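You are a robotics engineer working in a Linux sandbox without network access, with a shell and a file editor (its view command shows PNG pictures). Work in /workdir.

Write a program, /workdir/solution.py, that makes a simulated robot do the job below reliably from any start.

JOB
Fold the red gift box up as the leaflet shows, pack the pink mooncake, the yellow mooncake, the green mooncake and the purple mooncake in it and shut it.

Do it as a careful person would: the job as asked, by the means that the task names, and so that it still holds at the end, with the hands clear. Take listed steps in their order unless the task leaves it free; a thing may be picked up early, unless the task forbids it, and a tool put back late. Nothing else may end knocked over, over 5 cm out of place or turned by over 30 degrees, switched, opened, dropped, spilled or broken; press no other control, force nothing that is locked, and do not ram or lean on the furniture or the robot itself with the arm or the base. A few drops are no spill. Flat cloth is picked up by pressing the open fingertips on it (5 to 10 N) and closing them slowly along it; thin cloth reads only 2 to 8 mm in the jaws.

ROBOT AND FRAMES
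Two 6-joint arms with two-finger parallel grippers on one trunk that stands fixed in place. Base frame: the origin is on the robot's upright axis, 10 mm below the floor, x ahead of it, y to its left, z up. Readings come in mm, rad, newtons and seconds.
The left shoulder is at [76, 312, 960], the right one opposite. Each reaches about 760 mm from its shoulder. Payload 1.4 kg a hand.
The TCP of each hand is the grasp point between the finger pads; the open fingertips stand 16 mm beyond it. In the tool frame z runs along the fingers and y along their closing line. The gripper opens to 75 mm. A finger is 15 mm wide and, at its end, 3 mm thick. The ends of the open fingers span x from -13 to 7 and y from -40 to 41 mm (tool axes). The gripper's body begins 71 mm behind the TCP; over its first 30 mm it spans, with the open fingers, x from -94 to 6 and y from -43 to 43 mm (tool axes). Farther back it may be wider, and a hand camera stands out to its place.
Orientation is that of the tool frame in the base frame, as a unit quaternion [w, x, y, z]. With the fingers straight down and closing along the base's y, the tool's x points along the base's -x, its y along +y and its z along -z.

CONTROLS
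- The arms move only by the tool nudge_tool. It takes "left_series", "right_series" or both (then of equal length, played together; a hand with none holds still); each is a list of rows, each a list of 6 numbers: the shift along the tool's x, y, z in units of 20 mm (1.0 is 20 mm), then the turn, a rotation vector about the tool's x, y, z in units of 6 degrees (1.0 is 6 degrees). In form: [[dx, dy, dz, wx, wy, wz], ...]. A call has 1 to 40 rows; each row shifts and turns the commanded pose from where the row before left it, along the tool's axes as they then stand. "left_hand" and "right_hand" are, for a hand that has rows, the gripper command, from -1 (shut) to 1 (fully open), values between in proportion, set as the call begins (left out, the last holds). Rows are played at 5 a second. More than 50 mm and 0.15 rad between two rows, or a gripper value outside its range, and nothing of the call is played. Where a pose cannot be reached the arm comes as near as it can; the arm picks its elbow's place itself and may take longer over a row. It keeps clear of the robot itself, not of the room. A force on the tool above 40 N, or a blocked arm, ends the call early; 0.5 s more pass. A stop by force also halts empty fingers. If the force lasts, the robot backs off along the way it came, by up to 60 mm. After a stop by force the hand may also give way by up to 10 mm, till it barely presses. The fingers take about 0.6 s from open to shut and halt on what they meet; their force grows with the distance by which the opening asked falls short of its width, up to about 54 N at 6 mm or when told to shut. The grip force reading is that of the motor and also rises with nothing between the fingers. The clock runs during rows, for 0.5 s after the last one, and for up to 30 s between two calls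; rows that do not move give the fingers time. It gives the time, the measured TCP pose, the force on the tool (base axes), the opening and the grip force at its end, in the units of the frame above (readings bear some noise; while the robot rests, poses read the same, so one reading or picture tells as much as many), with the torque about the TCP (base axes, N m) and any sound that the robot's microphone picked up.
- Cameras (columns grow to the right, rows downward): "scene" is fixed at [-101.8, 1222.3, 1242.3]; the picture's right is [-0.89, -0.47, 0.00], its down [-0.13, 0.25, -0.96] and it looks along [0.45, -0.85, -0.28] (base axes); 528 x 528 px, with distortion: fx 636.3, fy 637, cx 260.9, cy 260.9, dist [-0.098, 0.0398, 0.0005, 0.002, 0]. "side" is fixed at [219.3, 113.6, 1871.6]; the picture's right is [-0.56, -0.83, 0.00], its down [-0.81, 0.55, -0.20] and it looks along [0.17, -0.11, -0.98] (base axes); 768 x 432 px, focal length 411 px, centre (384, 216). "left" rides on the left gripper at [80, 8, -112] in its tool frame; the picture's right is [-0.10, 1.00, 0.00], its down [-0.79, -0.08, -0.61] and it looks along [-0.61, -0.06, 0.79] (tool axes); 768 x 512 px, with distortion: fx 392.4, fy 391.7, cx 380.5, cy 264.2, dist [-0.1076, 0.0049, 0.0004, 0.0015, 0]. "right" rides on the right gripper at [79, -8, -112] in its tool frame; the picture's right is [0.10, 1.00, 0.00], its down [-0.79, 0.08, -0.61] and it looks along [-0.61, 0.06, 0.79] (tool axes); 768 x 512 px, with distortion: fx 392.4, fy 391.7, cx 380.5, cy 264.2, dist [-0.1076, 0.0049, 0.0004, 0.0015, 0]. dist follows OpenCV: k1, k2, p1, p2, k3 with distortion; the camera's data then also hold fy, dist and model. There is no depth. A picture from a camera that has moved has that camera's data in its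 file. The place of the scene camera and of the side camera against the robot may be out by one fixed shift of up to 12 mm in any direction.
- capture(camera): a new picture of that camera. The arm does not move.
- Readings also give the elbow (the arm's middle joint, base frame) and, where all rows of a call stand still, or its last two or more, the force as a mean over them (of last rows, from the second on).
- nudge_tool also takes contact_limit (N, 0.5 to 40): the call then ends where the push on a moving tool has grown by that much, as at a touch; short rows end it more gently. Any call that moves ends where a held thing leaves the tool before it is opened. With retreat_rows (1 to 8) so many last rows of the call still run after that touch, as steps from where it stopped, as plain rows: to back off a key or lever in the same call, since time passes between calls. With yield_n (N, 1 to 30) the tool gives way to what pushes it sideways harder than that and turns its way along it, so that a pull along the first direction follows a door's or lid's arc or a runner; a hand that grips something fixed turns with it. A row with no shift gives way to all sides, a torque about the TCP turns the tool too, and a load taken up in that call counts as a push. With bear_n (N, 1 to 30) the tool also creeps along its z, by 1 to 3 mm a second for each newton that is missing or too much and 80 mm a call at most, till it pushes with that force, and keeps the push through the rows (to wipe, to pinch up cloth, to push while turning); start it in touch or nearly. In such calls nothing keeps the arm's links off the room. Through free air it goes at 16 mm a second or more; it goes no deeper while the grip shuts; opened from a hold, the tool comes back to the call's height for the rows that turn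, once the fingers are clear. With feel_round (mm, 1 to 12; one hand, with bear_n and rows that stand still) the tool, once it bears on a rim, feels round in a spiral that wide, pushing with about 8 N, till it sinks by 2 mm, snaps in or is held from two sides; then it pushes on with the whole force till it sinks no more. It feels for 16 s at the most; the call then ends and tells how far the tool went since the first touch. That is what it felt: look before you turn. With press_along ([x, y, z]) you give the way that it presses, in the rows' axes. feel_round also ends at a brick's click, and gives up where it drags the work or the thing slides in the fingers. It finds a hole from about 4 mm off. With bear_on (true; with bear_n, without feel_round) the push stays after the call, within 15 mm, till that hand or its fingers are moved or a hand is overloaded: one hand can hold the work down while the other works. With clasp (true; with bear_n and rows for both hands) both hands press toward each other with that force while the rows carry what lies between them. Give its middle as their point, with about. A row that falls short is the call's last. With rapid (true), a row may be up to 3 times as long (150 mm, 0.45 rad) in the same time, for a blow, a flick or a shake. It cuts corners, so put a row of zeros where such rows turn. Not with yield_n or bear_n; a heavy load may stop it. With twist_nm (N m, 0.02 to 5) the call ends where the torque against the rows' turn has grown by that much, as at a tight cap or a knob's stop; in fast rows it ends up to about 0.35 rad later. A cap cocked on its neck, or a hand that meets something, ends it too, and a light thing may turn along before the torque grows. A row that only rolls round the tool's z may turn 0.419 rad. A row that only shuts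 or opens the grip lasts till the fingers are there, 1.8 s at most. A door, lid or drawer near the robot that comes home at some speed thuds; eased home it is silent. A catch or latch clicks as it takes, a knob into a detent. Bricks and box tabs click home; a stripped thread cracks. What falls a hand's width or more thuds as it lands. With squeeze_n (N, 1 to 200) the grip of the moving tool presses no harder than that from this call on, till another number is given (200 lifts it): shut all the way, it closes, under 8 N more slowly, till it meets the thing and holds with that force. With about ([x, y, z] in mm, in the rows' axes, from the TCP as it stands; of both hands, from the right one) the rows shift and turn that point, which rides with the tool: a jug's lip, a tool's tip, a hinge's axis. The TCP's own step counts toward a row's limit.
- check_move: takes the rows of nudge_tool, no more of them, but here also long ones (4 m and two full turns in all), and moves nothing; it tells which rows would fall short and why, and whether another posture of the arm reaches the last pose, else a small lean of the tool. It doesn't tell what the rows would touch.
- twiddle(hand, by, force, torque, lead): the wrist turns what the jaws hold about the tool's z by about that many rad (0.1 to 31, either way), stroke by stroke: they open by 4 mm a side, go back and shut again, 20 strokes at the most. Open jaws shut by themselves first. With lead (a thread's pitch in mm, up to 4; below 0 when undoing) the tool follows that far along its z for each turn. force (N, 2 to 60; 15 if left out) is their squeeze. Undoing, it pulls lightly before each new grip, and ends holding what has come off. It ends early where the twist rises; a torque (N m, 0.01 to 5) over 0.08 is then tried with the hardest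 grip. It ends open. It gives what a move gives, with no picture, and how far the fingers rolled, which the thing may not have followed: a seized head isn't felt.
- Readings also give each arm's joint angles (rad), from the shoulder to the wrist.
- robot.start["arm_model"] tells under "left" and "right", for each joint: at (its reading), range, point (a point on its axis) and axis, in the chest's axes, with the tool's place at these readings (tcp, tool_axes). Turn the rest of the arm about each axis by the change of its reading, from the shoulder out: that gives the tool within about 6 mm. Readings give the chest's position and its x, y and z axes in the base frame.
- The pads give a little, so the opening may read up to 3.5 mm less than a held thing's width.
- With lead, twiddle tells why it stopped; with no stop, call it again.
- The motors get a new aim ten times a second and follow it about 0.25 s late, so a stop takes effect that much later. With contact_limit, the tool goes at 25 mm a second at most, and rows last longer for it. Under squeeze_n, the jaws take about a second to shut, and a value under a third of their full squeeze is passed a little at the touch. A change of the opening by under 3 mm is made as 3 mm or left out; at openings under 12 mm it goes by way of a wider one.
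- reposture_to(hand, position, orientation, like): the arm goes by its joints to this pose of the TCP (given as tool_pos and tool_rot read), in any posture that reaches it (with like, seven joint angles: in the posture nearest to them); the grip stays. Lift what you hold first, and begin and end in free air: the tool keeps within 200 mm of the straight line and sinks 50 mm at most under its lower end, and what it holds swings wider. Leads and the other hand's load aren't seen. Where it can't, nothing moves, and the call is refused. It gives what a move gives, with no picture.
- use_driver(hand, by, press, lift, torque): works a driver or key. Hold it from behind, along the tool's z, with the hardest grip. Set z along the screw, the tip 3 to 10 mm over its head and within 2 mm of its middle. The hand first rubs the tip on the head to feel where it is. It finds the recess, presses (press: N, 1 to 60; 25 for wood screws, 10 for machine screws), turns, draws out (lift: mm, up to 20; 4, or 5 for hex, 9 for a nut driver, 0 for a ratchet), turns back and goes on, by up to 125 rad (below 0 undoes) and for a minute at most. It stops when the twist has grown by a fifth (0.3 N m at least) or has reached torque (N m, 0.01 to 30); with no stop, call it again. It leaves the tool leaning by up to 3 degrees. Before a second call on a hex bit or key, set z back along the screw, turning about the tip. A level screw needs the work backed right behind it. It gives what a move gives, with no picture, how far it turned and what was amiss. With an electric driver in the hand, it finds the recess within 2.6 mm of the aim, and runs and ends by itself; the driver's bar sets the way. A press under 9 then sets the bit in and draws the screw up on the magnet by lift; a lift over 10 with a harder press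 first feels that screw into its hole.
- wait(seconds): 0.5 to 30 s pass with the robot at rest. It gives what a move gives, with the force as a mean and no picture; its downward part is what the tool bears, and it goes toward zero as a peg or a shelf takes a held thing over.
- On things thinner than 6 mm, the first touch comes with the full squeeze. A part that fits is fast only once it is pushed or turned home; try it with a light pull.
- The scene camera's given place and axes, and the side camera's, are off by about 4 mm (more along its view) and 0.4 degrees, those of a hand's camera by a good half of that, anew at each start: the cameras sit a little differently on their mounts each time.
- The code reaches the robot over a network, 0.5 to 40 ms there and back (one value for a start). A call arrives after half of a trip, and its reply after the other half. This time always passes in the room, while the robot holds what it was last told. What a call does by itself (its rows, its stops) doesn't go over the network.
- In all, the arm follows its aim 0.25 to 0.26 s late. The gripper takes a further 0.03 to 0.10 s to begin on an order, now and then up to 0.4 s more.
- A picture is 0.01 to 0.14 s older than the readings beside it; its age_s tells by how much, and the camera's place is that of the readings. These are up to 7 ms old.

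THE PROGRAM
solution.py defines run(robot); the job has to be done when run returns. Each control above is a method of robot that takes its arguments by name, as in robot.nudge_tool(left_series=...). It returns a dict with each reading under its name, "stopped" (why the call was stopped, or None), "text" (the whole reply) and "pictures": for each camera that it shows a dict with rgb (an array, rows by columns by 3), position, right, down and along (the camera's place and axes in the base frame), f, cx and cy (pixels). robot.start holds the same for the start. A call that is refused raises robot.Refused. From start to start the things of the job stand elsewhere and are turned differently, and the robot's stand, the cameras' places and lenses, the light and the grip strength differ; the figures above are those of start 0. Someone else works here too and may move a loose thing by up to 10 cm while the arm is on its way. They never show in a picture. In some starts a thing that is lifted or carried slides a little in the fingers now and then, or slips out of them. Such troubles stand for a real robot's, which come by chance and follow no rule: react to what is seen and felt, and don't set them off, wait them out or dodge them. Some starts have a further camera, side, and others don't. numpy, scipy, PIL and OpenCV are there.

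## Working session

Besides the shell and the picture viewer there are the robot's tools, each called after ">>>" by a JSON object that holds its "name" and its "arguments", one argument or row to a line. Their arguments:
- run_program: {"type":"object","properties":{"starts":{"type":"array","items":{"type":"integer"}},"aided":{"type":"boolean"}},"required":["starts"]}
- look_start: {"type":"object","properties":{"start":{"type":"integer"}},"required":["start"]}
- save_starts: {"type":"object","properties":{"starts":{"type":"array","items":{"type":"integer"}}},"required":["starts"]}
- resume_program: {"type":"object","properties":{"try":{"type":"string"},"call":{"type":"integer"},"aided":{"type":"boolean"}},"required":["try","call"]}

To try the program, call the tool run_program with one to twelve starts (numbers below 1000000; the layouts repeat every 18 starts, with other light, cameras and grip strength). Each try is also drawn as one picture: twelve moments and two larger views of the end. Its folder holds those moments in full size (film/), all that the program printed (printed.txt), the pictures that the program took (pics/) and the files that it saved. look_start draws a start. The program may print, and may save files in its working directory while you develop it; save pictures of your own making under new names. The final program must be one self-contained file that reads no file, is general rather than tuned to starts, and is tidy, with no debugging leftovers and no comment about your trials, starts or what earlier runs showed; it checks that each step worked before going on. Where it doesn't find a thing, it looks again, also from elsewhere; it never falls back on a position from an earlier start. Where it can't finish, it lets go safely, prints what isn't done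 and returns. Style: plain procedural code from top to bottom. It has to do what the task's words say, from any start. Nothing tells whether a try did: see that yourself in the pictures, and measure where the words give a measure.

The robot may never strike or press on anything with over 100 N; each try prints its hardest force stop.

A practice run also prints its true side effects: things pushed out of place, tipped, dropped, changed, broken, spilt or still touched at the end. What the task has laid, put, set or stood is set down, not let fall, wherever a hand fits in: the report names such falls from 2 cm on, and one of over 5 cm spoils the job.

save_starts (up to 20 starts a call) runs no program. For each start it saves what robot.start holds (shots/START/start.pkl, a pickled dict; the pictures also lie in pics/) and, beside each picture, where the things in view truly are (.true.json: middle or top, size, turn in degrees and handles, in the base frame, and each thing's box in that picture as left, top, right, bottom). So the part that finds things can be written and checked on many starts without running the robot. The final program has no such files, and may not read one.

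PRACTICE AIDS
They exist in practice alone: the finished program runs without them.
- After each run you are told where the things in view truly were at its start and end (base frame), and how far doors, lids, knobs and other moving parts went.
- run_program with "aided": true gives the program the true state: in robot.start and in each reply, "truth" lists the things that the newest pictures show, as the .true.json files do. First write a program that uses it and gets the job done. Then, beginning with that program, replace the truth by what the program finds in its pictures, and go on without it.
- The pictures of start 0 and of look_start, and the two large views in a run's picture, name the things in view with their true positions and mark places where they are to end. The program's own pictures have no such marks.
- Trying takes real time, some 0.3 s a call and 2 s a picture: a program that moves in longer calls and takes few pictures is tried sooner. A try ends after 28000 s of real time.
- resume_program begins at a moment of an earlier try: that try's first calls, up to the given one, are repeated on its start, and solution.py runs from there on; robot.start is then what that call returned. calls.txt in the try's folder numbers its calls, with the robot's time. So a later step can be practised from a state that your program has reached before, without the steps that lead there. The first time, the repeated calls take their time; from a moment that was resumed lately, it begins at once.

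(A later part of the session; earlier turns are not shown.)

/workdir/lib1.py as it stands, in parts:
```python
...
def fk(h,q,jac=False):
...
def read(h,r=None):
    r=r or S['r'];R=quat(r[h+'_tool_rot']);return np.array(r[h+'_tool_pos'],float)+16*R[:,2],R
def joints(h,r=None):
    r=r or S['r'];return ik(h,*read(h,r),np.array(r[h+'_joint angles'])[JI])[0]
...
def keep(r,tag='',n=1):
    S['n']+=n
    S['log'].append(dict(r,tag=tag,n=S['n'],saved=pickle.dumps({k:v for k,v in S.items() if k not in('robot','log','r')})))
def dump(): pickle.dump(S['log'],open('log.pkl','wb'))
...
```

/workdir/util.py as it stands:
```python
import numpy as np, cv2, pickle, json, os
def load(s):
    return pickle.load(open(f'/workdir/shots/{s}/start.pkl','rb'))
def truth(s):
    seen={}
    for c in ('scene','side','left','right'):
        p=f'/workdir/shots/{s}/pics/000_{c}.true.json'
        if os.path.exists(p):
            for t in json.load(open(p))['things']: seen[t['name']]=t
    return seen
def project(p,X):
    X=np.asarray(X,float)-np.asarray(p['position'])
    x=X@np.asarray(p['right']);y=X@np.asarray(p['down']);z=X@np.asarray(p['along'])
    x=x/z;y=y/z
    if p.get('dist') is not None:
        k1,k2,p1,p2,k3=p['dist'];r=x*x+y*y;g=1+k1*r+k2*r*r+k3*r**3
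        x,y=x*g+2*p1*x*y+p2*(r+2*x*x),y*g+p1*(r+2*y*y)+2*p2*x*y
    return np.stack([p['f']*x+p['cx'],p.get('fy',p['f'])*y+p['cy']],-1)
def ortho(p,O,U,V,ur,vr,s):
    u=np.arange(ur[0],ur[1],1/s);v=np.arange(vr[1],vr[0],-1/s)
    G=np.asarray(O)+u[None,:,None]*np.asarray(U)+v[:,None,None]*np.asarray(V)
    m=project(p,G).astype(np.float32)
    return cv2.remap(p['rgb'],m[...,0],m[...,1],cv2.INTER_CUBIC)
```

View /workdir/v/m.png

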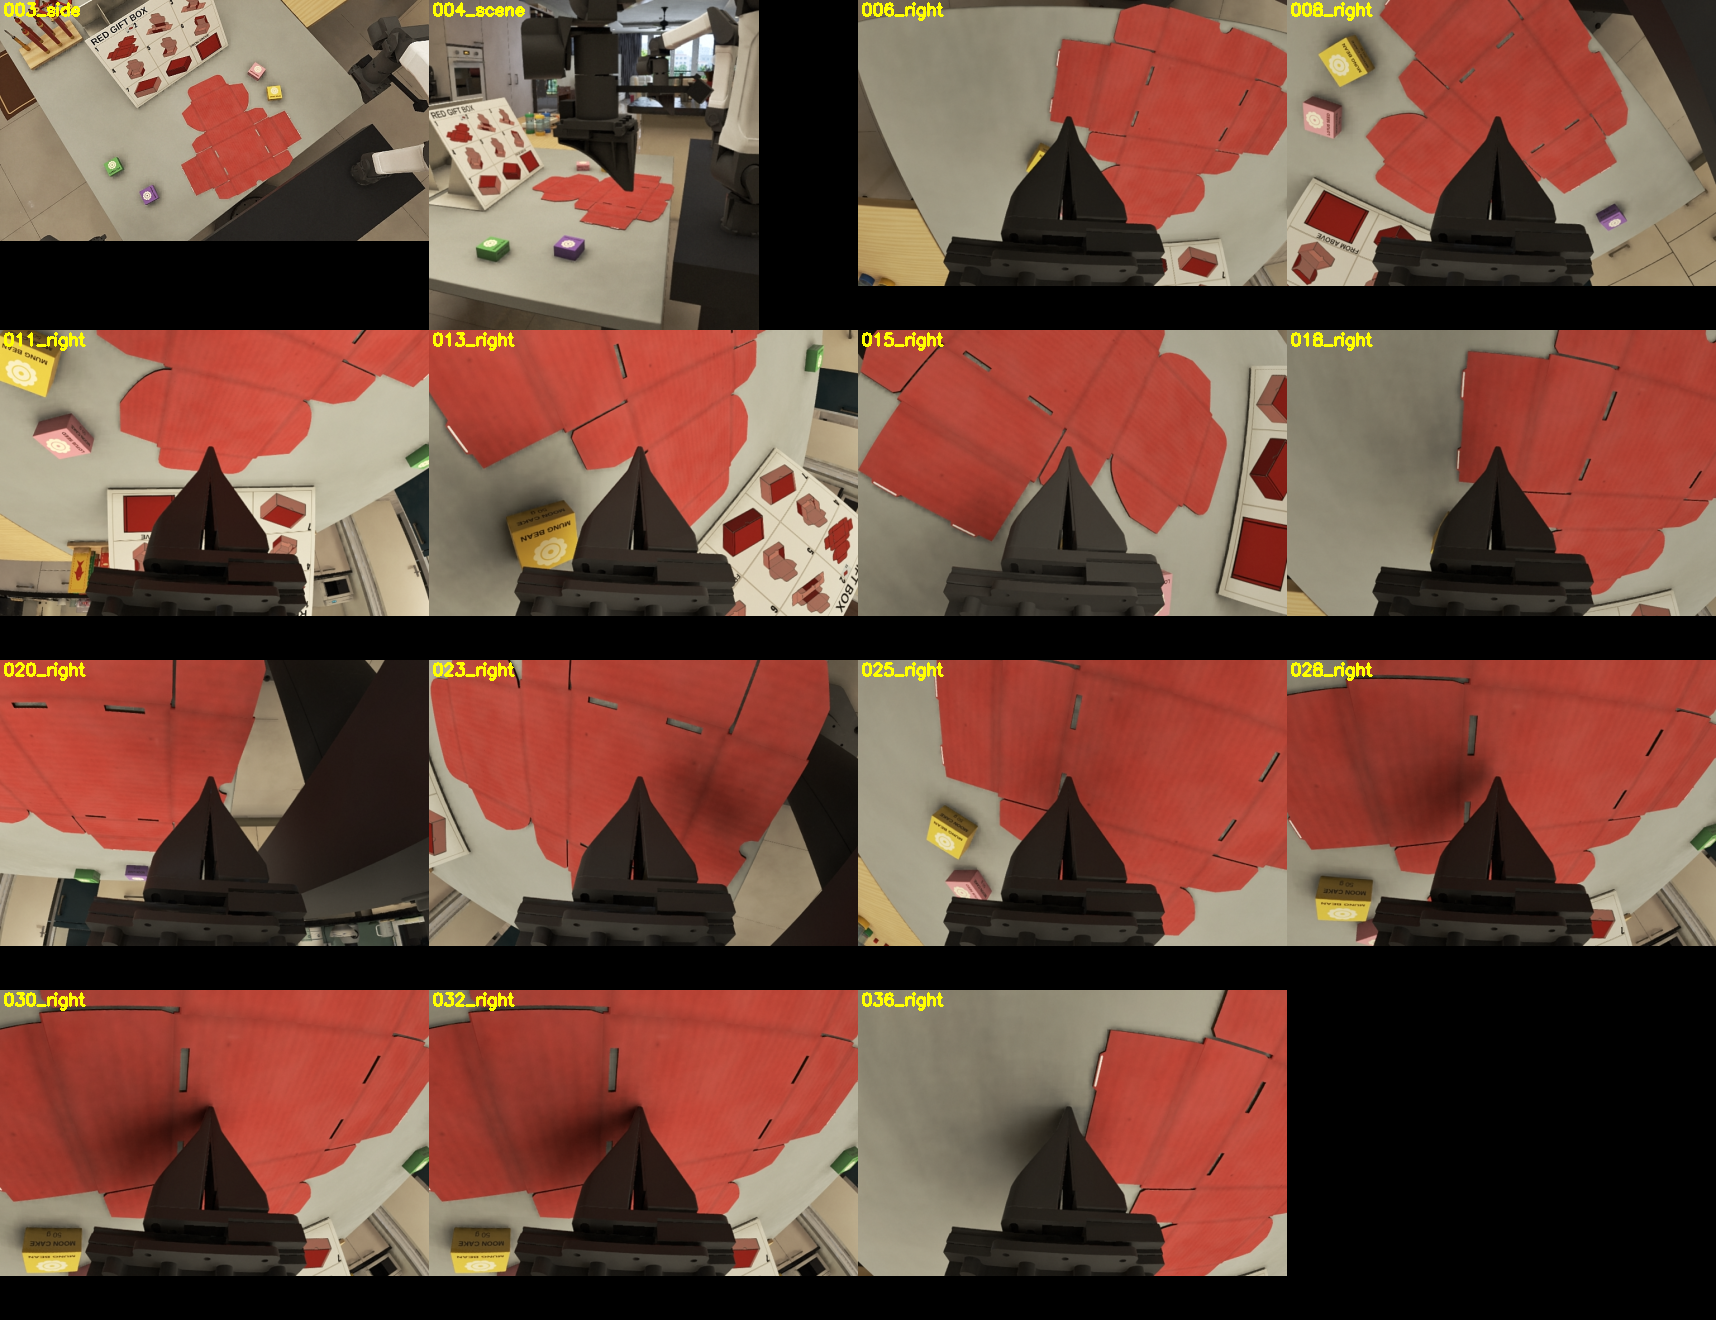

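```bash
cd /workdir && cat > t.py <<'E'
import pickle,numpy as np,cv2
from util import *
L=pickle.load(open('runs/013_start12/log.pkl','rb'))
t=[t for t in L[0]['truth'] if t['name']=='red gift box'][0];print(t)
for e in L:
    if e.get('pictures'): print(e['n'],list(e['pictures']),end=';')
a=np.radians(t['yaw']);U=np.array([np.cos(a),np.sin(a),0]);V=np.array([-U[1],U[0],0]);O=np.array(t['centre'],float)+[0,0,1]
ims=[]
for n in (6,8):
    p=[e for e in L if e['n']==n][0]['pictures']['right']
    print({k:v for k,v in p.items() if k!='rgb'})
    ims.append(ortho(p,O,U,V,(-230,230),(-140,320),2))
cv2.imwrite('v/a.png',np.hstack(ims)[...,::-1])
E
python3 t.py
```

```text
{'name': 'red gift box', 'centre': [325.0, -49.0, 751.0], 'size': [176.0, 128.0, 3.0], 'yaw': -95.0, 'tilt': 0, 'foot_top_z': [749.0, 752.0]}
0 ['scene', 'right', 'left', 'side'];3 ['side'];4 ['scene'];6 ['right'];8 ['right'];10 ['right'];12 ['right'];14 ['right'];16 ['right'];18 ['right'];20 ['right'];22 ['right'];24 ['right'];26 ['right'];28 ['right'];31 ['right'];34 ['left'];36 ['left'];38 ['left'];40 ['left'];42 ['left'];44 ['left'];46 ['left'];48 ['left'];50 ['left'];52 ['left'];54 ['left'];56 ['left'];59 ['left'];{'position': array([ 206.4, -243.8, 1046.7]), 'right': array([-0.0165,  0.9997,  0.0172]), 'down': array([0.796 , 0.0028, 0.6054]), 'along': array([ 0.6051,  0.0237, -0.7958]), 'f': 392.4, 'cx': 380.5, 'cy': 264.2, 'fy': 391.7, 'dist': array([-0.1076,  0.0049,  0.0004,  0.0015,  0.    ]), 'model': 'radial', 'age_s': 0.096}
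{'position': array([ 255.5, -160.1, 1046.1]), 'right': array([-0.6512,  0.7586,  0.0219]), 'down': array([0.6059, 0.5023, 0.617 ]), 'along': array([ 0.457 ,  0.415 , -0.7868]), 'f': 392.4, 'cx': 380.5, 'cy': 264.2, 'fy': 391.7, 'dist': array([-0.1076,  0.0049,  0.0004,  0.0015,  0.    ]), 'model': 'radial', 'age_s': 0.115}
```

View /workdir/v/a.png

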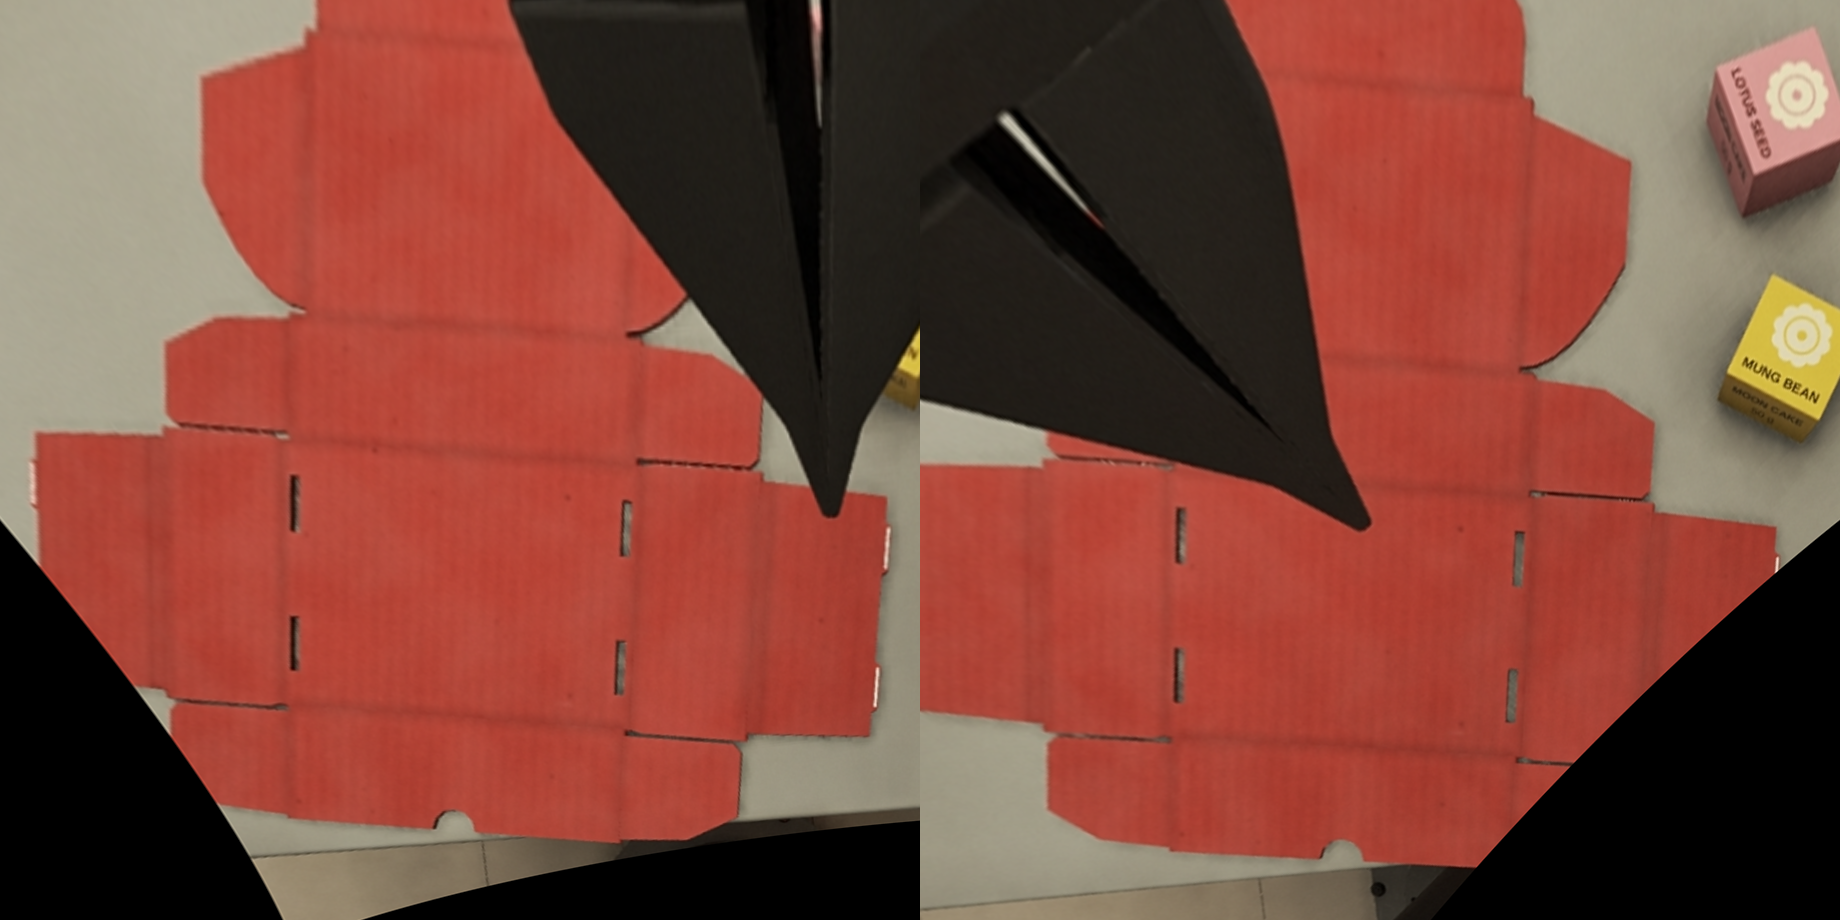

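```bash
cd /workdir && cat > fitflat.py <<'E'
import pickle,numpy as np,cv2
from util import *
from scipy.optimize import least_squares
from scipy.ndimage import map_coordinates
def rot(w): return cv2.Rodrigues(np.asarray(w,float))[0]
HALF=[(0,-112),(7,-115),(10,-122),(85,-122),(85,-120.5),(120,-120.5),(144,-107),(144,-72),(139,-67),(146.5,-65),(146.5,-61.5),(210.5,-61.5),(210.5,61.5),(146.5,61.5),(146.5,65),(139,67),(144,72),(144,107),(120,120.5),(85,120.5),(85,122),(77,122),(77,125),(87,127.5),(97,134.5),(107,145),(117,159),(127,177),(127,222),(77,240),(77,246.5),(72.5,246.5),(72.5,277),(70,287),(62.5,294.5),(52.5,297),(0,297)]
def outline(half=HALF):
    h=np.array(half,float);return np.vstack([h,(h*[-1,1])[-2:0:-1]])
def samples(poly,step=4,margin=1.5):
    P=[];N=[]
    for a,b in zip(poly,np.roll(poly,-1,0)):
        l=np.linalg.norm(b-a)
        if l<8.5: continue
        d=(b-a)/l
        for s in np.linspace(margin,l-margin,max(2,int(l/step))): P.append(a+d*s);N.append([d[1],-d[0]])
    return np.array(P),np.array(N)
def redness(rgb):
    f=cv2.GaussianBlur(rgb.astype(np.float32),(0,0),.7);r,g,b=f[...,0],f[...,1],f[...,2]
    return (r-np.maximum(g,b))/(r+25),f.max(-1)
def moved(p,x,about):
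    R=rot(x[3:6]/100);q=dict(p);q['position']=about+R@(p['position']-about)+x[:3]
    for k in('right','down','along'): q[k]=R@p[k]
    return q
def fit(p,O,B,x0,about,half=HALF,ranges=(30,20,12,8,5,4,4)):
    P,N=samples(outline(half))
    for su in(-1,1):
        for sv in(-1,1):
            a,b=samples(np.array([(-2.3,-13),(-2.3,13),(2.3,13),(2.3,-13)])+[82.3*su,34*sv])
    red,val=redness(p['rgb']);H,W=red.shape;x=x0.copy()
    for rng in ranges:
        q=moved(p,x,about);c=B.T@(q['position']-O)
        z=np.where(((c[:2]-P)*N).sum(1)>0,2.5,2.5)
        X=O+np.c_[P,z]@B.T;T=np.c_[-N[:,1],N[:,0],0*z]@B.T
        a=project(q,X);t=project(q,X+T)-a;t/=np.linalg.norm(t,axis=1)[:,None];n=np.c_[-t[:,1],t[:,0]]
        d=X-q['position'];cs=d@q['along']/np.linalg.norm(d,axis=1)
        ok=(a[:,0]>3)&(a[:,0]<W-4)&(a[:,1]>3)&(a[:,1]<H-4)&(cs>.55)
        s=np.arange(-rng-3,rng+3.01,.5);G=a[:,None]+s[None,:,None]*n[:,None]
        r=map_coordinates(red,[G[...,1],G[...,0]],order=1,mode='nearest');v=map_coordinates(val,[G[...,1],G[...,0]],order=1,mode='nearest')
        cr=(r[:,6:-7]>.27)&(r[:,7:-6]<=.27)&(r[:,:-13]>.35)&(v[:,13:]>70)
        cost=np.where(cr,np.abs(s[6:-7]),999);k=cost.argmin(1);ok&=cost.min(1)<999
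        i=np.arange(len(k));e=s[k+6]+.5*(r[i,k+6]-.27)/np.maximum(r[i,k+6]-r[i,k+7],1e-6)
        X,n,tg=X[ok],n[ok],(a+e[:,None]*n)[ok]
        f=lambda y:np.r_[((project(moved(p,y,about),X)-tg)*n).sum(1),(y-x0)*.05]
        o=least_squares(f,x,loss='cauchy',f_scale=rng/4);x=o.x
    return x,ok.sum(),np.median(np.abs(o.fun[:-6]))
if __name__=='__main__':
    np.set_printoptions(precision=1,suppress=True,linewidth=200)
    out=[]
    for run in('013_start12','013_start2'):
        L=pickle.load(open(f'runs/{run}/log.pkl','rb'));x={}
        for e in L[1:]:
            if 'left_tool_pos' in e: last=e
            for c,p in (e.get('pictures') or {}).items():
                if c not in('left','right'): continue
                t=[t for t in last['truth'] if t['name']=='red gift box'][0]
                B=rot([0,0,np.radians(t['yaw'])]);O=np.array(t['centre'],float)-[0,0,1.25]
                about=np.array(last[c+'_tool_pos'])
                x[c],n,m=fit(p,O,B,x.get(c,np.zeros(6)),about)
                print(run,e['n'],c,x[c],n,round(m,2));out.append((run,c,e['n'],moved(p,x[c],about),O,B,x[c],n,m,last))
    pickle.dump(out,open('/tmp/fits.pkl','wb'))
E
python3 fitflat.py; python3 -c "
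from util import *
print({tuple(truth(s)['red gift box']['size']) for s in range(18)},{tuple(truth(s)['pink mooncake']['size']) for s in range(18) if 'pink mooncake' in truth(s)})"
```

```text
013_start12 6 right [ 3.5 -2.5  4.3  0.4  8.1  7.6] 233 0.62
013_start12 8 right [  7.5 -12.8  -0.3  -1.7   7.7   6.9] 229 0.54
013_start12 10 right [ 0.9 -9.3 -8.8 -4.6  9.2  9. ] 179 0.57
013_start12 12 right [ 7.3  0.9  2.5 -0.2  5.4  5.8] 148 0.52
013_start12 14 right [10.4  1.2  4.   2.7  4.   5.7] 219 0.63
013_start12 16 right [ 1.7 -1.7  6.   0.5  8.9  5.6] 130 0.53
013_start12 18 right [  3.7 -15.3 -10.1  -4.9   3.8   5.4] 108 0.27
013_start12 20 right [ 10.  -14.4  -6.4  -7.9   7.6   7.5] 152 0.25
013_start12 22 right [ 6.  -8.7  2.6 -3.9  8.2  7.2] 121 0.74
013_start12 24 right [-0.6 -9.1 -6.2 -5.3  7.6  6.5] 143 0.47
013_start12 26 right [ 4.3 -8.  -2.  -3.4  6.   6.1] 127 0.47
013_start12 28 right [ 4.  -6.3 -2.7 -3.2  5.9  6.4] 129 0.43
013_start12 31 right [1.8 0.7 7.  1.7 7.6 6.3] 107 0.46
013_start12 34 left [3.7 2.1 3.4 1.1 1.8 0.9] 221 0.55
013_start12 36 left [ 7.6  4.6 -1.3  0.8  1.1  0.9] 235 0.57
013_start12 38 left [ 2.5  6.4 -2.8  1.6  3.3 -0.4] 178 0.48
013_start12 40 left [ 3.5  4.3 -0.3  1.7  2.3  0.7] 155 0.39
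013_start12 42 left [2.  2.7 0.6 0.9 2.3 0.3] 220 0.66
013_start12 44 left [1.  3.7 4.5 1.2 2.2 2.3] 129 0.46
013_start12 46 left [ 3.5  3.9 -3.1  2.4 -0.1  2.5] 123 0.2
013_start12 48 left [ 5.8  2.9 -1.1  1.7  0.9  1.2] 165 0.22
013_start12 50 left [ 4.7 -0.1 -0.1  2.9 -0.6  1.1] 135 0.72
013_start12 52 left [-0.4  6.6 -3.3  3.8  1.9  1.7] 147 0.49
013_start12 54 left [ 4.4  4.2 -0.5  1.7  0.7  1.9] 139 0.47
013_start12 56 left [ 3.5  2.2 -0.1  1.4  0.7  1.5] 139 0.43
013_start12 59 left [ 1.5  2.8  5.9  1.   1.5 -0.4] 122 0.36
013_start2 6 right [ 2.4 -4.4 -0.   1.6  5.2  2.5] 233 0.58
013_start2 8 right [  7.4 -10.   -7.8   0.3   5.1   2.2] 231 0.48
013_start2 10 right [  2.7 -11.   -8.9  -2.    5.9   5.7] 181 0.55
013_start2 12 right [ 3.6 -4.5  0.6  0.9  2.5  2.8] 148 0.57
013_start2 14 right [ 3.  -3.2  2.9  3.4  1.7  2.3] 225 0.58
013_start2 16 right [-1.2 -6.2  1.1  1.4  5.3  1.1] 129 0.49
013_start2 18 right [  3.  -11.9 -10.8  -2.4   2.4   2.4] 119 0.3
013_start2 20 right [  8.   -9.6 -11.8  -4.2   5.3   3.2] 167 0.28
013_start2 22 right [ 2.4 -7.3 -3.6 -2.4  4.4  1.6] 134 0.74
013_start2 24 right [ -2.2 -11.4  -8.2  -2.6   4.6   2.9] 160 0.63
013_start2 26 right [  2.7 -10.1  -5.1  -0.8   3.3   2.7] 141 0.49
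013_start2 28 right [ 3.1 -8.5 -4.8 -0.4  3.   2.9] 144 0.5
013_start2 31 right [-1.7 -5.3  1.6  2.3  4.2  1.9] 134 0.43
013_start2 34 left [ 2.5  7.3  5.5  2.4  2.9 -6.4] 216 0.58
013_start2 36 left [10.9 12.2  1.4  2.3  1.6 -5.5] 233 0.51
013_start2 38 left [ 0.8 11.5 -1.7  5.3  3.7 -6.5] 175 0.5
013_start2 40 left [ 1.6  3.7  1.7  3.1  1.6 -4.4] 153 0.52
013_start2 42 left [ 0.7  1.6  0.8  1.   1.  -4.6] 215 0.67
013_start2 44 left [ 0.4  7.4  7.4  2.4  3.9 -4.5] 131 0.5
013_start2 46 left [12.  12.3 -2.5  5.9 -1.6 -3.4] 121 0.24
013_start2 48 left [12.6  8.2  2.5  6.3  1.3 -5.1] 157 0.28
013_start2 50 left [ 6.5  7.7  4.5  5.1  1.4 -6.2] 117 0.83
013_start2 52 left [-0.1 11.9 -3.4  6.4  1.8 -4.4] 161 0.55
013_start2 54 left [ 3.9 10.8  0.   4.9  0.6 -3.8] 136 0.43
013_start2 56 left [ 3.2  8.8 -0.9  4.7  0.6 -4.1] 136 0.43
013_start2 59 left [-0.2  5.2  7.7  1.3  3.4 -5. ] 124 0.33
{(176.0, 128.0, 3.0)} {(48.0, 48.0, 24.0)}
```

```bash
cd /workdir && cat > t.py <<'E'
import pickle,numpy as np,cv2
from fitflat import *
F=pickle.load(open('/tmp/fits.pkl','rb'));s=4
ur=(0,225);vr=(-130,305);A=[];
for run,c,n,p,O,B,x,cnt,m,last in F:
    for sg in(1,-1):
        u=np.arange(ur[0],ur[1],1/s);v=np.arange(vr[1],vr[0],-1/s)
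        G=O+[0,0,2.5]+u[None,:,None]*B[:,0]*sg+v[:,None,None]*B[:,1]
        d=G-p['position'];D=np.linalg.norm(d,axis=-1);cs=d@p['along']/D
        mm=project(p,G).astype(np.float32);im=cv2.remap(p['rgb'],mm[...,0],mm[...,1],cv2.INTER_CUBIC)
        fm=np.ones(p['rgb'].shape[:2],np.uint8);cv2.fillPoly(fm,[np.array([[380,185],[240,400],[120,420],[120,512],[640,512],[640,420],[520,400]])],0)
        w=cv2.remap(fm,mm[...,0],mm[...,1],cv2.INTER_NEAREST)*(cs>.55)*(-d[...,2]/D/D*200)**6
        A=[A[0]+im*w[...,None],A[1]+w] if A else [im*w[...,None],w]
im=(A[0]/(A[1][...,None]+1e-9)).astype(np.uint8)[...,::-1].copy()
for u,v in HALF: cv2.circle(im,(int((u-ur[0])*s),int((vr[1]-v)*s)),2,(255,0,0),-1)
for u in range(0,225,10): cv2.line(im,(u*s,0),(u*s,8 if u%50 else 20),(0,0,0))
for v in range(-130,305,10): cv2.line(im,(0,(vr[1]-v)*s),(8 if v%50 else 20,(vr[1]-v)*s),(0,0,0))
cv2.imwrite('v/a.png',np.hstack([im[:900],im[-900:]]))
E
python3 t.py
```

```text
(no output)
```

View /workdir/v/a.png

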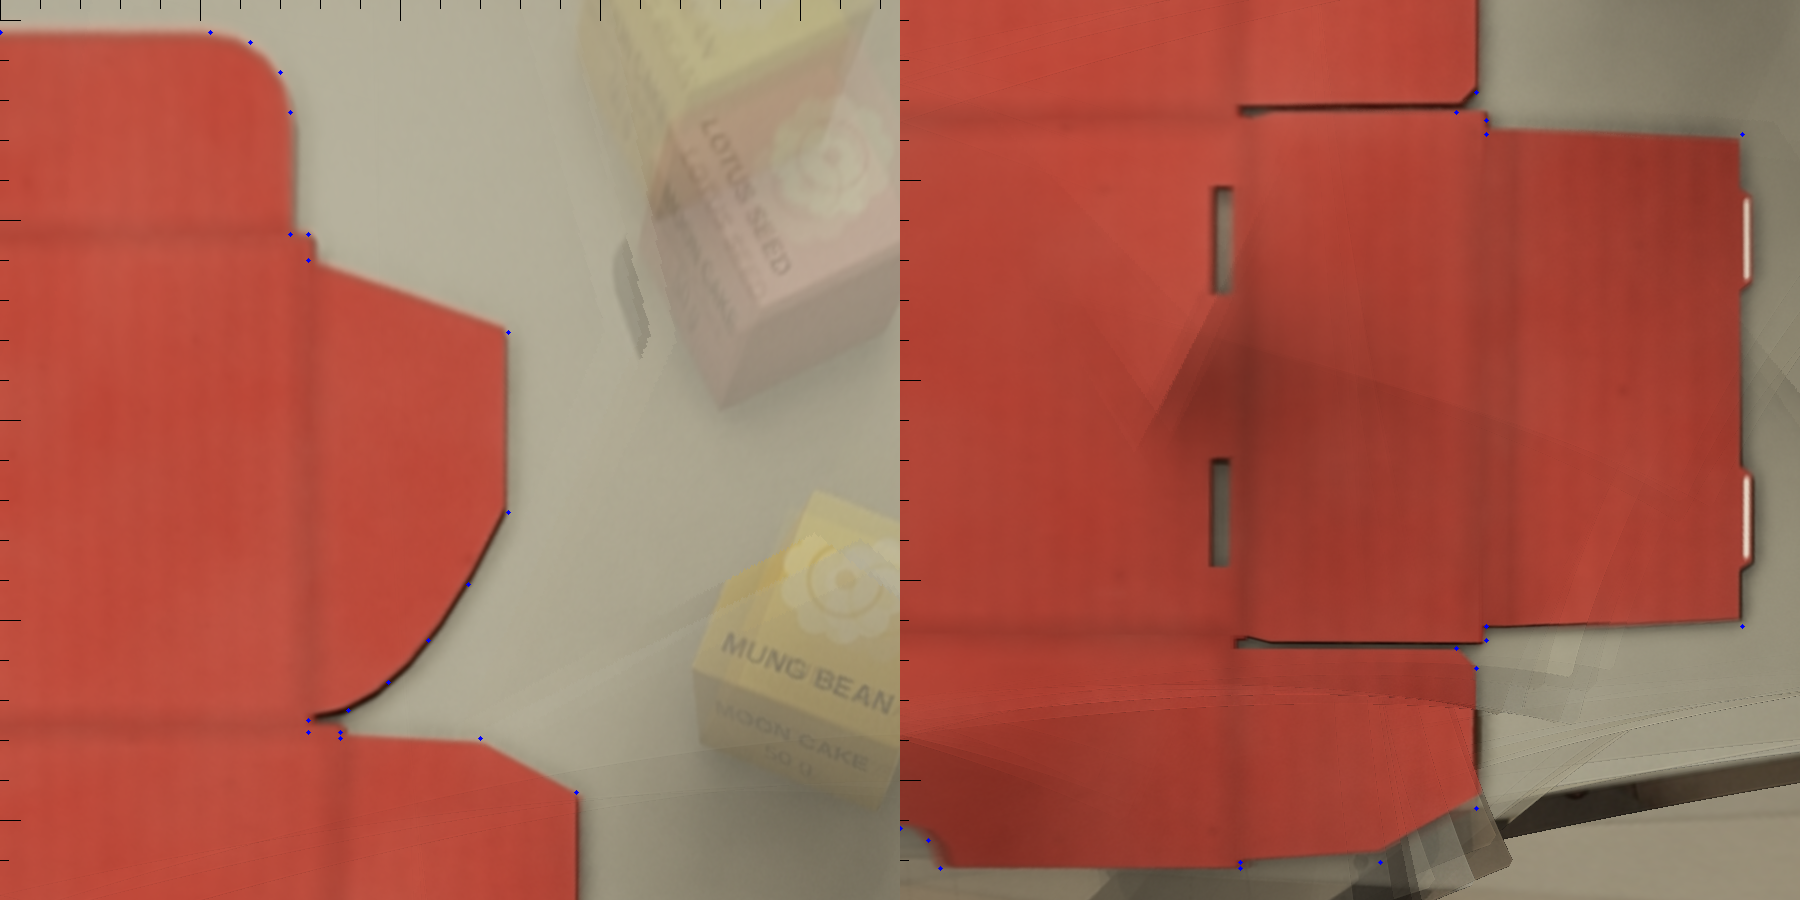

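```bash
cd /workdir && python3 - <<'E'
s=open('fitflat.py').read()
import re
s=re.sub(r"HALF=.*\n","HALF=[(0,-112.8),(8,-115.5),(12.5,-122.6),(86,-122.6),(86,-120.5),(120.7,-118.4),(144,-104.9),(144,-72.5),(140,-68.2),(146.5,-66.3),(146.5,-62.2),(210.2,-59.9),(210.2,-47),(213,-45),(213,-23),(210.2,-21),(210.2,21),(213,23),(213,45),(210.2,47),(210.2,59.9),(146.5,62.2),(146.5,66.3),(140,68.2),(144,72.5),(144,104.9),(120.7,118.4),(86,120.5),(86,122.6),(78,122.6),(78,125),(87,127.3),(97,134.3),(107,145),(117,160),(125.5,176),(125.5,221.5),(78,237.5),(78,245),(73,245),(72.2,275),(69.5,285),(62,292.5),(52,295),(0,295)]\n",s,1)
s=s.replace("""            a,b=samples(np.array([(-2.3,-13),(-2.3,13),(2.3,13),(2.3,-13)])+[82.3*su,34*sv])""","""            pass
    k=np.abs(P[:,0])<212;P,N=P[k],N[k]""")
open('fitflat.py','w').write(s)
E
python3 fitflat.py | awk '{s+=$NF;n++}END{print s/n}'; python3 t.py
```

```text
0.2925<stdin>:3: DeprecationWarning: 'count' is passed as positional argument
```

View /workdir/v/a.png

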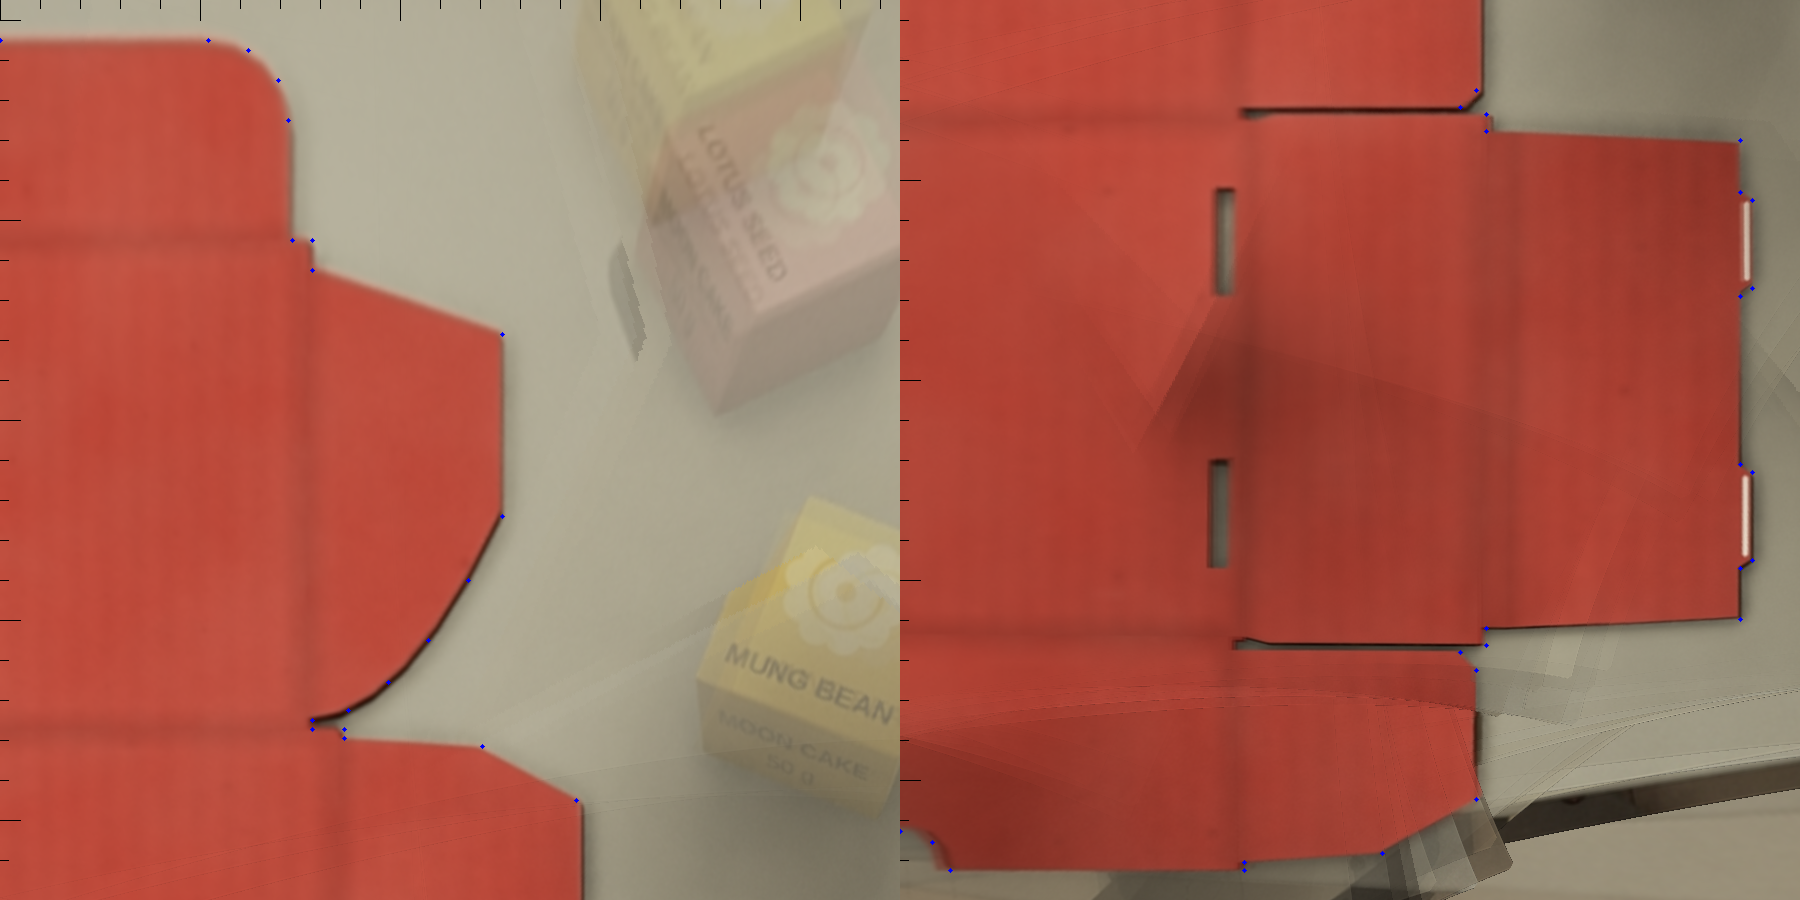

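```bash
cd /workdir && python3 - <<'E'
from util import *
import collections
np.set_printoptions(precision=1,suppress=True)
D=collections.defaultdict(list)
for s in range(18):
    T=truth(s);b=T['red gift box'];a=np.radians(b['yaw']);B=np.array([[np.cos(a),np.sin(a)],[-np.sin(a),np.cos(a)]])
    for n,t in T.items():
        if n.startswith('red gift box ') and 'centre' in t: D[n].append(B@(np.array(t['centre'][:2])-b['centre'][:2]));ex=t
for n,v in D.items(): print(n,len(v),np.mean(v,0))
print(ex)
E
python3 - <<'E'
s=open('/workdir/fitflat.py').read()
s=s.replace("return x,ok.sum(),np.median(np.abs(o.fun[:-6]))","g=np.abs(o.fun[:-6])<2.5;return x,((X[g]-O)@B,n[g],tg[g],p),np.median(np.abs(o.fun[:-6]))").replace("x[c],n,round","x[c],len(n[0]),round")
s=s.replace("""            pass
""","""            a,b=samples(np.array([(-2.5,-13.4),(-2.5,13.4),(2.5,13.4),(2.5,-13.4)])+[80.3*su,34*sv])
""")
open('/workdir/fitflat.py','w').write(s)
E
python3 fitflat.py >/dev/null; cat > kfit.py <<'E'
import pickle,numpy as np,sys
from scipy.optimize import least_squares
from util import project
import lib1 as L
from lib1 import fk,ik,rot,read,joints,unrot
np.set_printoptions(precision=1,suppress=True,linewidth=200)
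F=pickle.load(open('/tmp/fits.pkl','rb'))
def grav(h,q):
    p,R,J,P,A=fk(h,q,True)
    pts=[(1,1.2,(P[1]+P[2])/2),(2,1.0,(P[2]+P[3])/2),(3,.45,P[3]),(4,.4,P[4]),(5,.8,p+R@[-30,0,-120])]
    return np.array([sum(m*9.81*np.cross(c-P[i],[0,0,-1])@A[i]/1000 for k,m,c in pts if k>=i) for i in range(6)])
def prep(run,h):
    D=[];log=pickle.load(open(f'runs/{run}/log.pkl','rb'))
    for r,c,n,pm,O,B,x,(X,N,tg,p),m,last in F:
        if r!=run or c!=h: continue
        t,R=read(h,last);q=joints(h,last);C=np.array([p['right'],p['down'],p['along']]).T
        lead=pickle.loads(last['saved'])[h]['lead']/L.LAG
        D.append(dict(n=n,q=q,cp=R.T@(p['position']-t),cR=R.T@C,X=X,N=N,tg=tg,p=p,O=O,B=B,g=grav(h,q),lead=lead,pm=pm,tag=last['tag']))
    return D
def cam(h,d,dq,m):
    t,R=fk(h,d['q']+dq);C=R@rot(m[3:]/1000)@d['cR'];return dict(d['p'],position=t+R@(d['cp']+m[:3]),right=C[:,0],down=C[:,1],along=C[:,2]),t,R
if __name__=='__main__':
  for run in('013_start12','013_start2'):
    for h in('right','left'):
        D=prep(run,h);Df=[d for d in D if not d['tag']]
        for name,sg,sb in(('off',1e-3,1e-3),('off+flex',10,1e-3),('off+flex+bl',10,10)):
            sig=np.r_[[50]*6,[sg]*6,[sb]*6,[2]*3,[4]*3,[.5]*3,5]
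            def one(x,d):
                c,t,R=cam(h,d,(x[:6]+x[6:12]*d['g']+x[12:18]*d['lead'])/1000,x[18:24])
                return ((project(c,d['O']+x[24:27]+d['X']@(rot([0,0,x[27]/1000])@d['B']).T)-d['tg'])*d['N']).sum(1)
            f=lambda y:np.concatenate([one(y*sig,d)/6 for d in Df]+[y])
            x=least_squares(f,np.zeros(28)).x*sig
            print(run,h,name,'off',x[:6],'flex',x[6:12],'bl',x[12:18],'cam',x[18:24],'\n    rms',np.array([np.sqrt(np.mean(one(x,d)**2)) for d in D]))
E
python3 kfit.py
```

```text
red gift box left inner wall 10 [-181.7   -0.2]
red gift box left lid wing 5 [-97.7 186.4]
red gift box left back ear 9 [-113.7   91.7]
red gift box right inner wall 12 [181.8   0.1]
red gift box right wall top 14 [149.8   0.2]
red gift box right front ear 16 [113.6 -91.6]
red gift box right outer wall 14 [117.6   0.4]
red gift box right back ear 12 [113.6  91.7]
red gift box front wall 15 [  0.1 -92.6]
red gift box right lid wing 6 [ 98.5 186.3]
red gift box back wall 15 [ 0.  93.1]
red gift box left wall top 10 [-149.7   -0.1]
red gift box left outer wall 13 [-117.5   -0.1]
red gift box left front ear 10 [-113.3  -91.6]
red gift box tuck flap 6 [  0.5 271.7]
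red gift box lid 4 [  0.2 184.3]
{'name': 'red gift box right front ear', 'centre': [570.0, -309.0, 749.0], 'handles': [[592.0, -300.0, 749.0]], 'moves': 'turns', 'axis': [0.25, -0.97, 0.0], 'pivot': [543.0, -319.0, 749.0], 'now': -0.0, 'shut_open': [90.0, 0.0], 'box': [388, 291, 430, 322]}
013_start12 right off off [-38.6  52.7 -54.6  96.7 -31.1 -58.1] flex [-0. -0. -0.  0. -0.  0.] bl [-0. -0.  0. -0. -0. -0.] cam [  5.6   1.8   0.4   6.5 -10.3  -1.4] 
    rms [1.7 4.9 2.8 2.  3.3 3.4 3.9 2.  7.6 6.1 8.9 7.6 9.2]
013_start12 right off+flex off [-37.1  73.4 -59.3 107.2 -39.3 -66.7] flex [-0.  -2.9 -3.8 38.9 17.2  4. ] bl [-0.  0. -0. -0. -0. -0.] cam [ 4.   1.5  4.3 15.8 -2.6 -1.3] 
    rms [ 1.8  3.1  2.6  1.2  2.1  3.7  2.9  1.8  4.6  3.3 14.1 13.  11.6]
013_start12 right off+flex+bl off [-39.5  62.6 -56.5 117.  -36.1 -74.8] flex [-0.  -1.8 -6.3 35.7 -4.5  7. ] bl [-0.4  2.   2.8 -1.5 -8.6 -5.8] cam [ 2.6  2.7  6.3 11.2  3.7 -1.9] 
    rms [ 2.4  2.8  1.1  1.6  2.3  1.3  2.1  1.6  3.2  2.7 16.8  8.7 11.1]
013_start12 left off off [-16.9  15.2   4.7   1.6  -6.    9.5] flex [-0. -0.  0.  0. -0. -0.] bl [ 0. -0.  0. -0. -0. -0.] cam [ 3.4  0.4 -4.  -7.3 -7.2  0. ] 
    rms [1.6 2.2 2.4 1.9 2.5 3.2 2.4 1.5 4.8 6.6 6.  6.8 6.6]
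013_start12 left off+flex off [-16.7  23.5  -1.3  14.4 -10.3   1.3] flex [-0.  -0.8 -3.4 33.4  4.4 -0.4] bl [-0. -0. -0.  0. -0. -0.] cam [  2.2  -0.2  -0.6 -13.2  -2.7   0.3] 
    rms [ 1.3  1.9  2.6  1.9  1.5  3.   2.   1.   2.8  4.1  9.1 10.1  7.7]
013_start12 left off+flex+bl off [-11.6   4.9  11.1   8.1  -0.4  -0.1] flex [ -0.    0.1  -3.7  38.2 -10.2  -2.6] bl [-2.3 -3.9 -8.2 -7.3 -8.6 -4.4] cam [-0.   0.3  1.7 -9.8 -0.9 -0.1] 
    rms [ 1.2  1.5  1.6  1.3  1.3  2.1  1.4  1.1  1.4  2.3  5.  17.5  2.7]
013_start2 right off off [-43.5  21.9   4.7  22.4 -48.5 -33.4] flex [ 0. -0. -0.  0. -0.  0.] bl [-0. -0.  0. -0. -0. -0.] cam [ 3.9  0.2  0.7  7.3 -8.  -0.4] 
    rms [2.  3.7 2.3 2.9 3.1 3.3 4.  2.1 4.6 7.  5.3 6.4 5.4]
013_start2 right off+flex off [-41.5  46.3  -2.6  40.3 -54.  -42.7] flex [ 0.  -1.9 -5.3 35.6  4.   3.3] bl [-0. -0. -0. -0. -0. -0.] cam [ 3.1  0.3  3.4 15.5 -2.6 -0.6] 
    rms [ 1.4  3.   2.8  2.4  2.   3.4  1.8  1.3  3.3  3.3 10.4 12.   8.2]
013_start2 right off+flex+bl off [-39.4  22.9   8.6  32.1 -46.9 -45.7] flex [ -0.   -0.2  -5.2  41.5 -16.7   1.6] bl [-3.3 -2.4 -2.5 -2.2 -8.6 -5.6] cam [ 0.7  0.1  5.  12.4 -1.4 -0.4] 
    rms [ 1.2  2.5  1.3  1.6  1.8  2.1  1.3  1.5  1.8  1.6  8.7 12.1  4.3]
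013_start2 left off off [-22.5  26.7 -20.8  41.3  -0.2 -49.1] flex [ 0. -0. -0.  0. -0.  0.] bl [-0. -0.  0. -0. -0. -0.] cam [ 6.2  2.9 -3.6 -6.9 -9.7 -1. ] 
    rms [1.7 4.4 2.6 2.5 1.9 2.8 3.5 1.3 6.  4.8 7.7 5.7 6.9]
013_start2 left off+flex off [-24.9  35.6 -18.1  46.1  -5.9 -57.5] flex [-0.  -1.8 -3.  28.5  3.7 -0.6] bl [-0.  0. -0. -0. -0. -0.] cam [  4.9   2.   -0.6 -12.6  -5.4  -0.5] 
    rms [ 1.6  3.2  3.2  2.1  1.5  3.   3.2  1.5  4.   2.8 11.   9.2  8.8]
013_start2 left off+flex+bl off [-23.8  20.7 -19.   61.6  -0.6 -65.6] flex [ -0.    0.1  -5.4  29.5 -23.6  -0.6] bl [-2.2 -0.  -0.2 -3.7 -8.4 -5.3] cam [ 2.8  1.6  1.6 -5.9 -2.3 -0.3] 
    rms [ 2.3  2.5  1.4  2.3  1.6  1.4  2.3  0.8  2.7  2.3 11.8  7.9  7. ]
```

```bash
cd /workdir && cat > ba.py <<'E'
import pickle,numpy as np,cv2,sys
from fitflat import *
np.set_printoptions(precision=1,suppress=True,linewidth=200)
F=pickle.load(open('/tmp/fits.pkl','rb'))
names='wt e1 e2 eu e3 i1 i2 iu wu w1 w2 w3 lu tu te c1 c2 c3'.split()
g0=np.array([122.6,120.5,118.4,144,104.9,62.2,59.9,210.3,126,176,222,238.5,78,73,297,134.3,145,160])
def half(g):
    wt,e1,e2,eu,e3,i1,i2,iu,wu,w1,w2,w3,lu,tu,te,c1,c2,c3=g
    return [((13,-wt),(85,-wt)),((87,-e1),(120,-e2)),((120.7,-e2),(eu,-e3)),((eu,-e3),(eu,-73)),((149,-i1),(iu,-i2)),((iu,-i2),(iu,-49)),((iu,-19),(iu,19)),((iu,49),(iu,i2)),((iu,i2),(149,i1)),((eu,73),(eu,e3)),((eu,e3),(120.7,e2)),((120,e2),(95,e1-.5)),((97,c1),(107,c2)),((107,c2),(117,c3)),((117,c3),(wu,w1)),((wu,w1),(wu,w2)),((wu,w2),(80,w3)),((tu,249),(tu,274)),((50,te),(0,te))]
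cnt=[max(2,int(np.hypot(*np.subtract(a,b))/3)) for a,b in half(g0)]
def pts(g):
    P=[];N=[]
    for (a,b),n in zip(half(g),cnt):
        a=np.array(a);b=np.array(b);d=(b-a)/np.linalg.norm(b-a)
        P.append(np.linspace(a+d*1.5,b-d*1.5,n));N+=[[d[1],-d[0]]]*n
    P=np.vstack(P);N=np.array(N);return np.vstack([P,P*[-1,1]]),np.vstack([N,N*[-1,1]])
for zf in(2.5,1.2,0):
  g=g0.copy();Q=[f[3] for f in F];bias=0
  for it in range(4):
    P,N=pts(g);dP=np.stack([pts(g+e*.01)[0]-P for e in np.eye(len(g))],-1)*100
    HH=np.diag(np.r_[np.where(np.arange(len(g))==7,1e6,1),1]);bb=np.zeros(len(g)+1);keep=[];res=[];cor=[]
    for q,f in zip(Q,F):
        O,B=f[4],f[5];red,val=redness(q['rgb']);H,W=red.shape;c=B.T@(q['position']-O)
        z=np.where(((c[:2]-P)*N).sum(1)>0,zf,2.5);X=O+np.c_[P,z]@B.T;T=np.c_[-N[:,1],N[:,0],0*z]@B.T
        a=project(q,X);t=project(q,X+T)-a;t/=np.linalg.norm(t,axis=1)[:,None];n=np.c_[-t[:,1],t[:,0]]
        d=X-q['position'];cs=d@q['along']/np.linalg.norm(d,axis=1)
        ok=(a[:,0]>9)&(a[:,0]<W-9)&(a[:,1]>9)&(a[:,1]<H-9)&(cs>.55)
        s=np.arange(-12,12.01,.5);G=a[:,None]+s[None,:,None]*n[:,None]
        r=map_coordinates(red,[G[...,1],G[...,0]],order=1,mode='nearest');v=map_coordinates(val,[G[...,1],G[...,0]],order=1,mode='nearest')
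        cr=(r[:,6:-7]>.27)&(r[:,7:-6]<=.27)&(r[:,:-13]>.35)&(v[:,13:]>70)
        cost=np.where(cr,np.abs(s[6:-7]),999);k=cost.argmin(1);ok&=cost.min(1)<999
        i=np.arange(len(k));e=s[k+6]+.5*(r[i,k+6]-.27)/np.maximum(r[i,k+6]-r[i,k+7],1e-6)
        X,n,e,a=X[ok],n[ok],e[ok]-bias,a[ok];w=1/(1+(e/[3,1.5,1,1][it])**2);res.append(np.median(abs(e)))
        gd=abs(e)<2;cor.append(((X[gd]-O)@B,n[gd],(a+e[:,None]*n)[gd],f[7][3]))
        J=np.stack([((project(moved(q,y*.01,O),X)-a)*n).sum(1)*100 for y in np.eye(6)],1)
        Ju=np.stack([((project(q,X+B[:,j]*.01)-a)*n).sum(1)*100 for j in(0,1)],1);K=np.c_[np.einsum('ij,ijk->ik',Ju,dP[ok]),np.ones(len(e))]
        A=np.linalg.inv(J.T@(J*w[:,None])+np.eye(6)*.01)@(J*w[:,None]).T
        HH+=K.T@((K-J@(A@K))*w[:,None]);bb+=K.T@((e-J@(A@e))*w);keep.append((A,K,e,O))
    dg=np.linalg.solve(HH,bb);g+=dg[:-1];bias+=dg[-1]
    Q=[moved(q,A@(e-K@dg),O) for q,(A,K,e,O) in zip(Q,keep)]
  print(zf,np.mean(res),bias,' '.join('%s=%.1f'%x for x in zip(names,g)))
  pickle.dump([f[:3]+(q,)+f[4:7]+(c,)+f[8:] for f,q,c in zip(F,Q,cor)],open(f'/tmp/fits{zf}.pkl','wb'))
E
python3 ba.py
```

```text
2.5 0.09449773749338877 0.6272101136320414 wt=122.7 e1=120.7 e2=118.5 eu=145.7 e3=104.7 i1=61.8 i2=58.7 iu=210.3 wu=126.5 w1=178.5 w2=224.7 w3=241.0 lu=78.0 tu=72.7 te=300.7 c1=134.3 c2=145.1 c3=160.0
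1.2 0.07882566195398562 0.07898808858470222 wt=122.7 e1=120.7 e2=118.4 eu=145.7 e3=104.6 i1=61.8 i2=58.7 iu=210.3 wu=126.6 w1=178.4 w2=224.3 w3=240.8 lu=78.0 tu=72.8 te=300.3 c1=134.0 c2=144.6 c3=159.7
0 0.09470639286664369 -0.3773596669142835 wt=122.7 e1=120.6 e2=118.3 eu=145.6 e3=104.5 i1=61.8 i2=58.7 iu=210.3 wu=126.7 w1=178.3 w2=224.0 w3=240.5 lu=78.0 tu=72.9 te=300.0 c1=133.8 c2=144.3 c3=159.4
```

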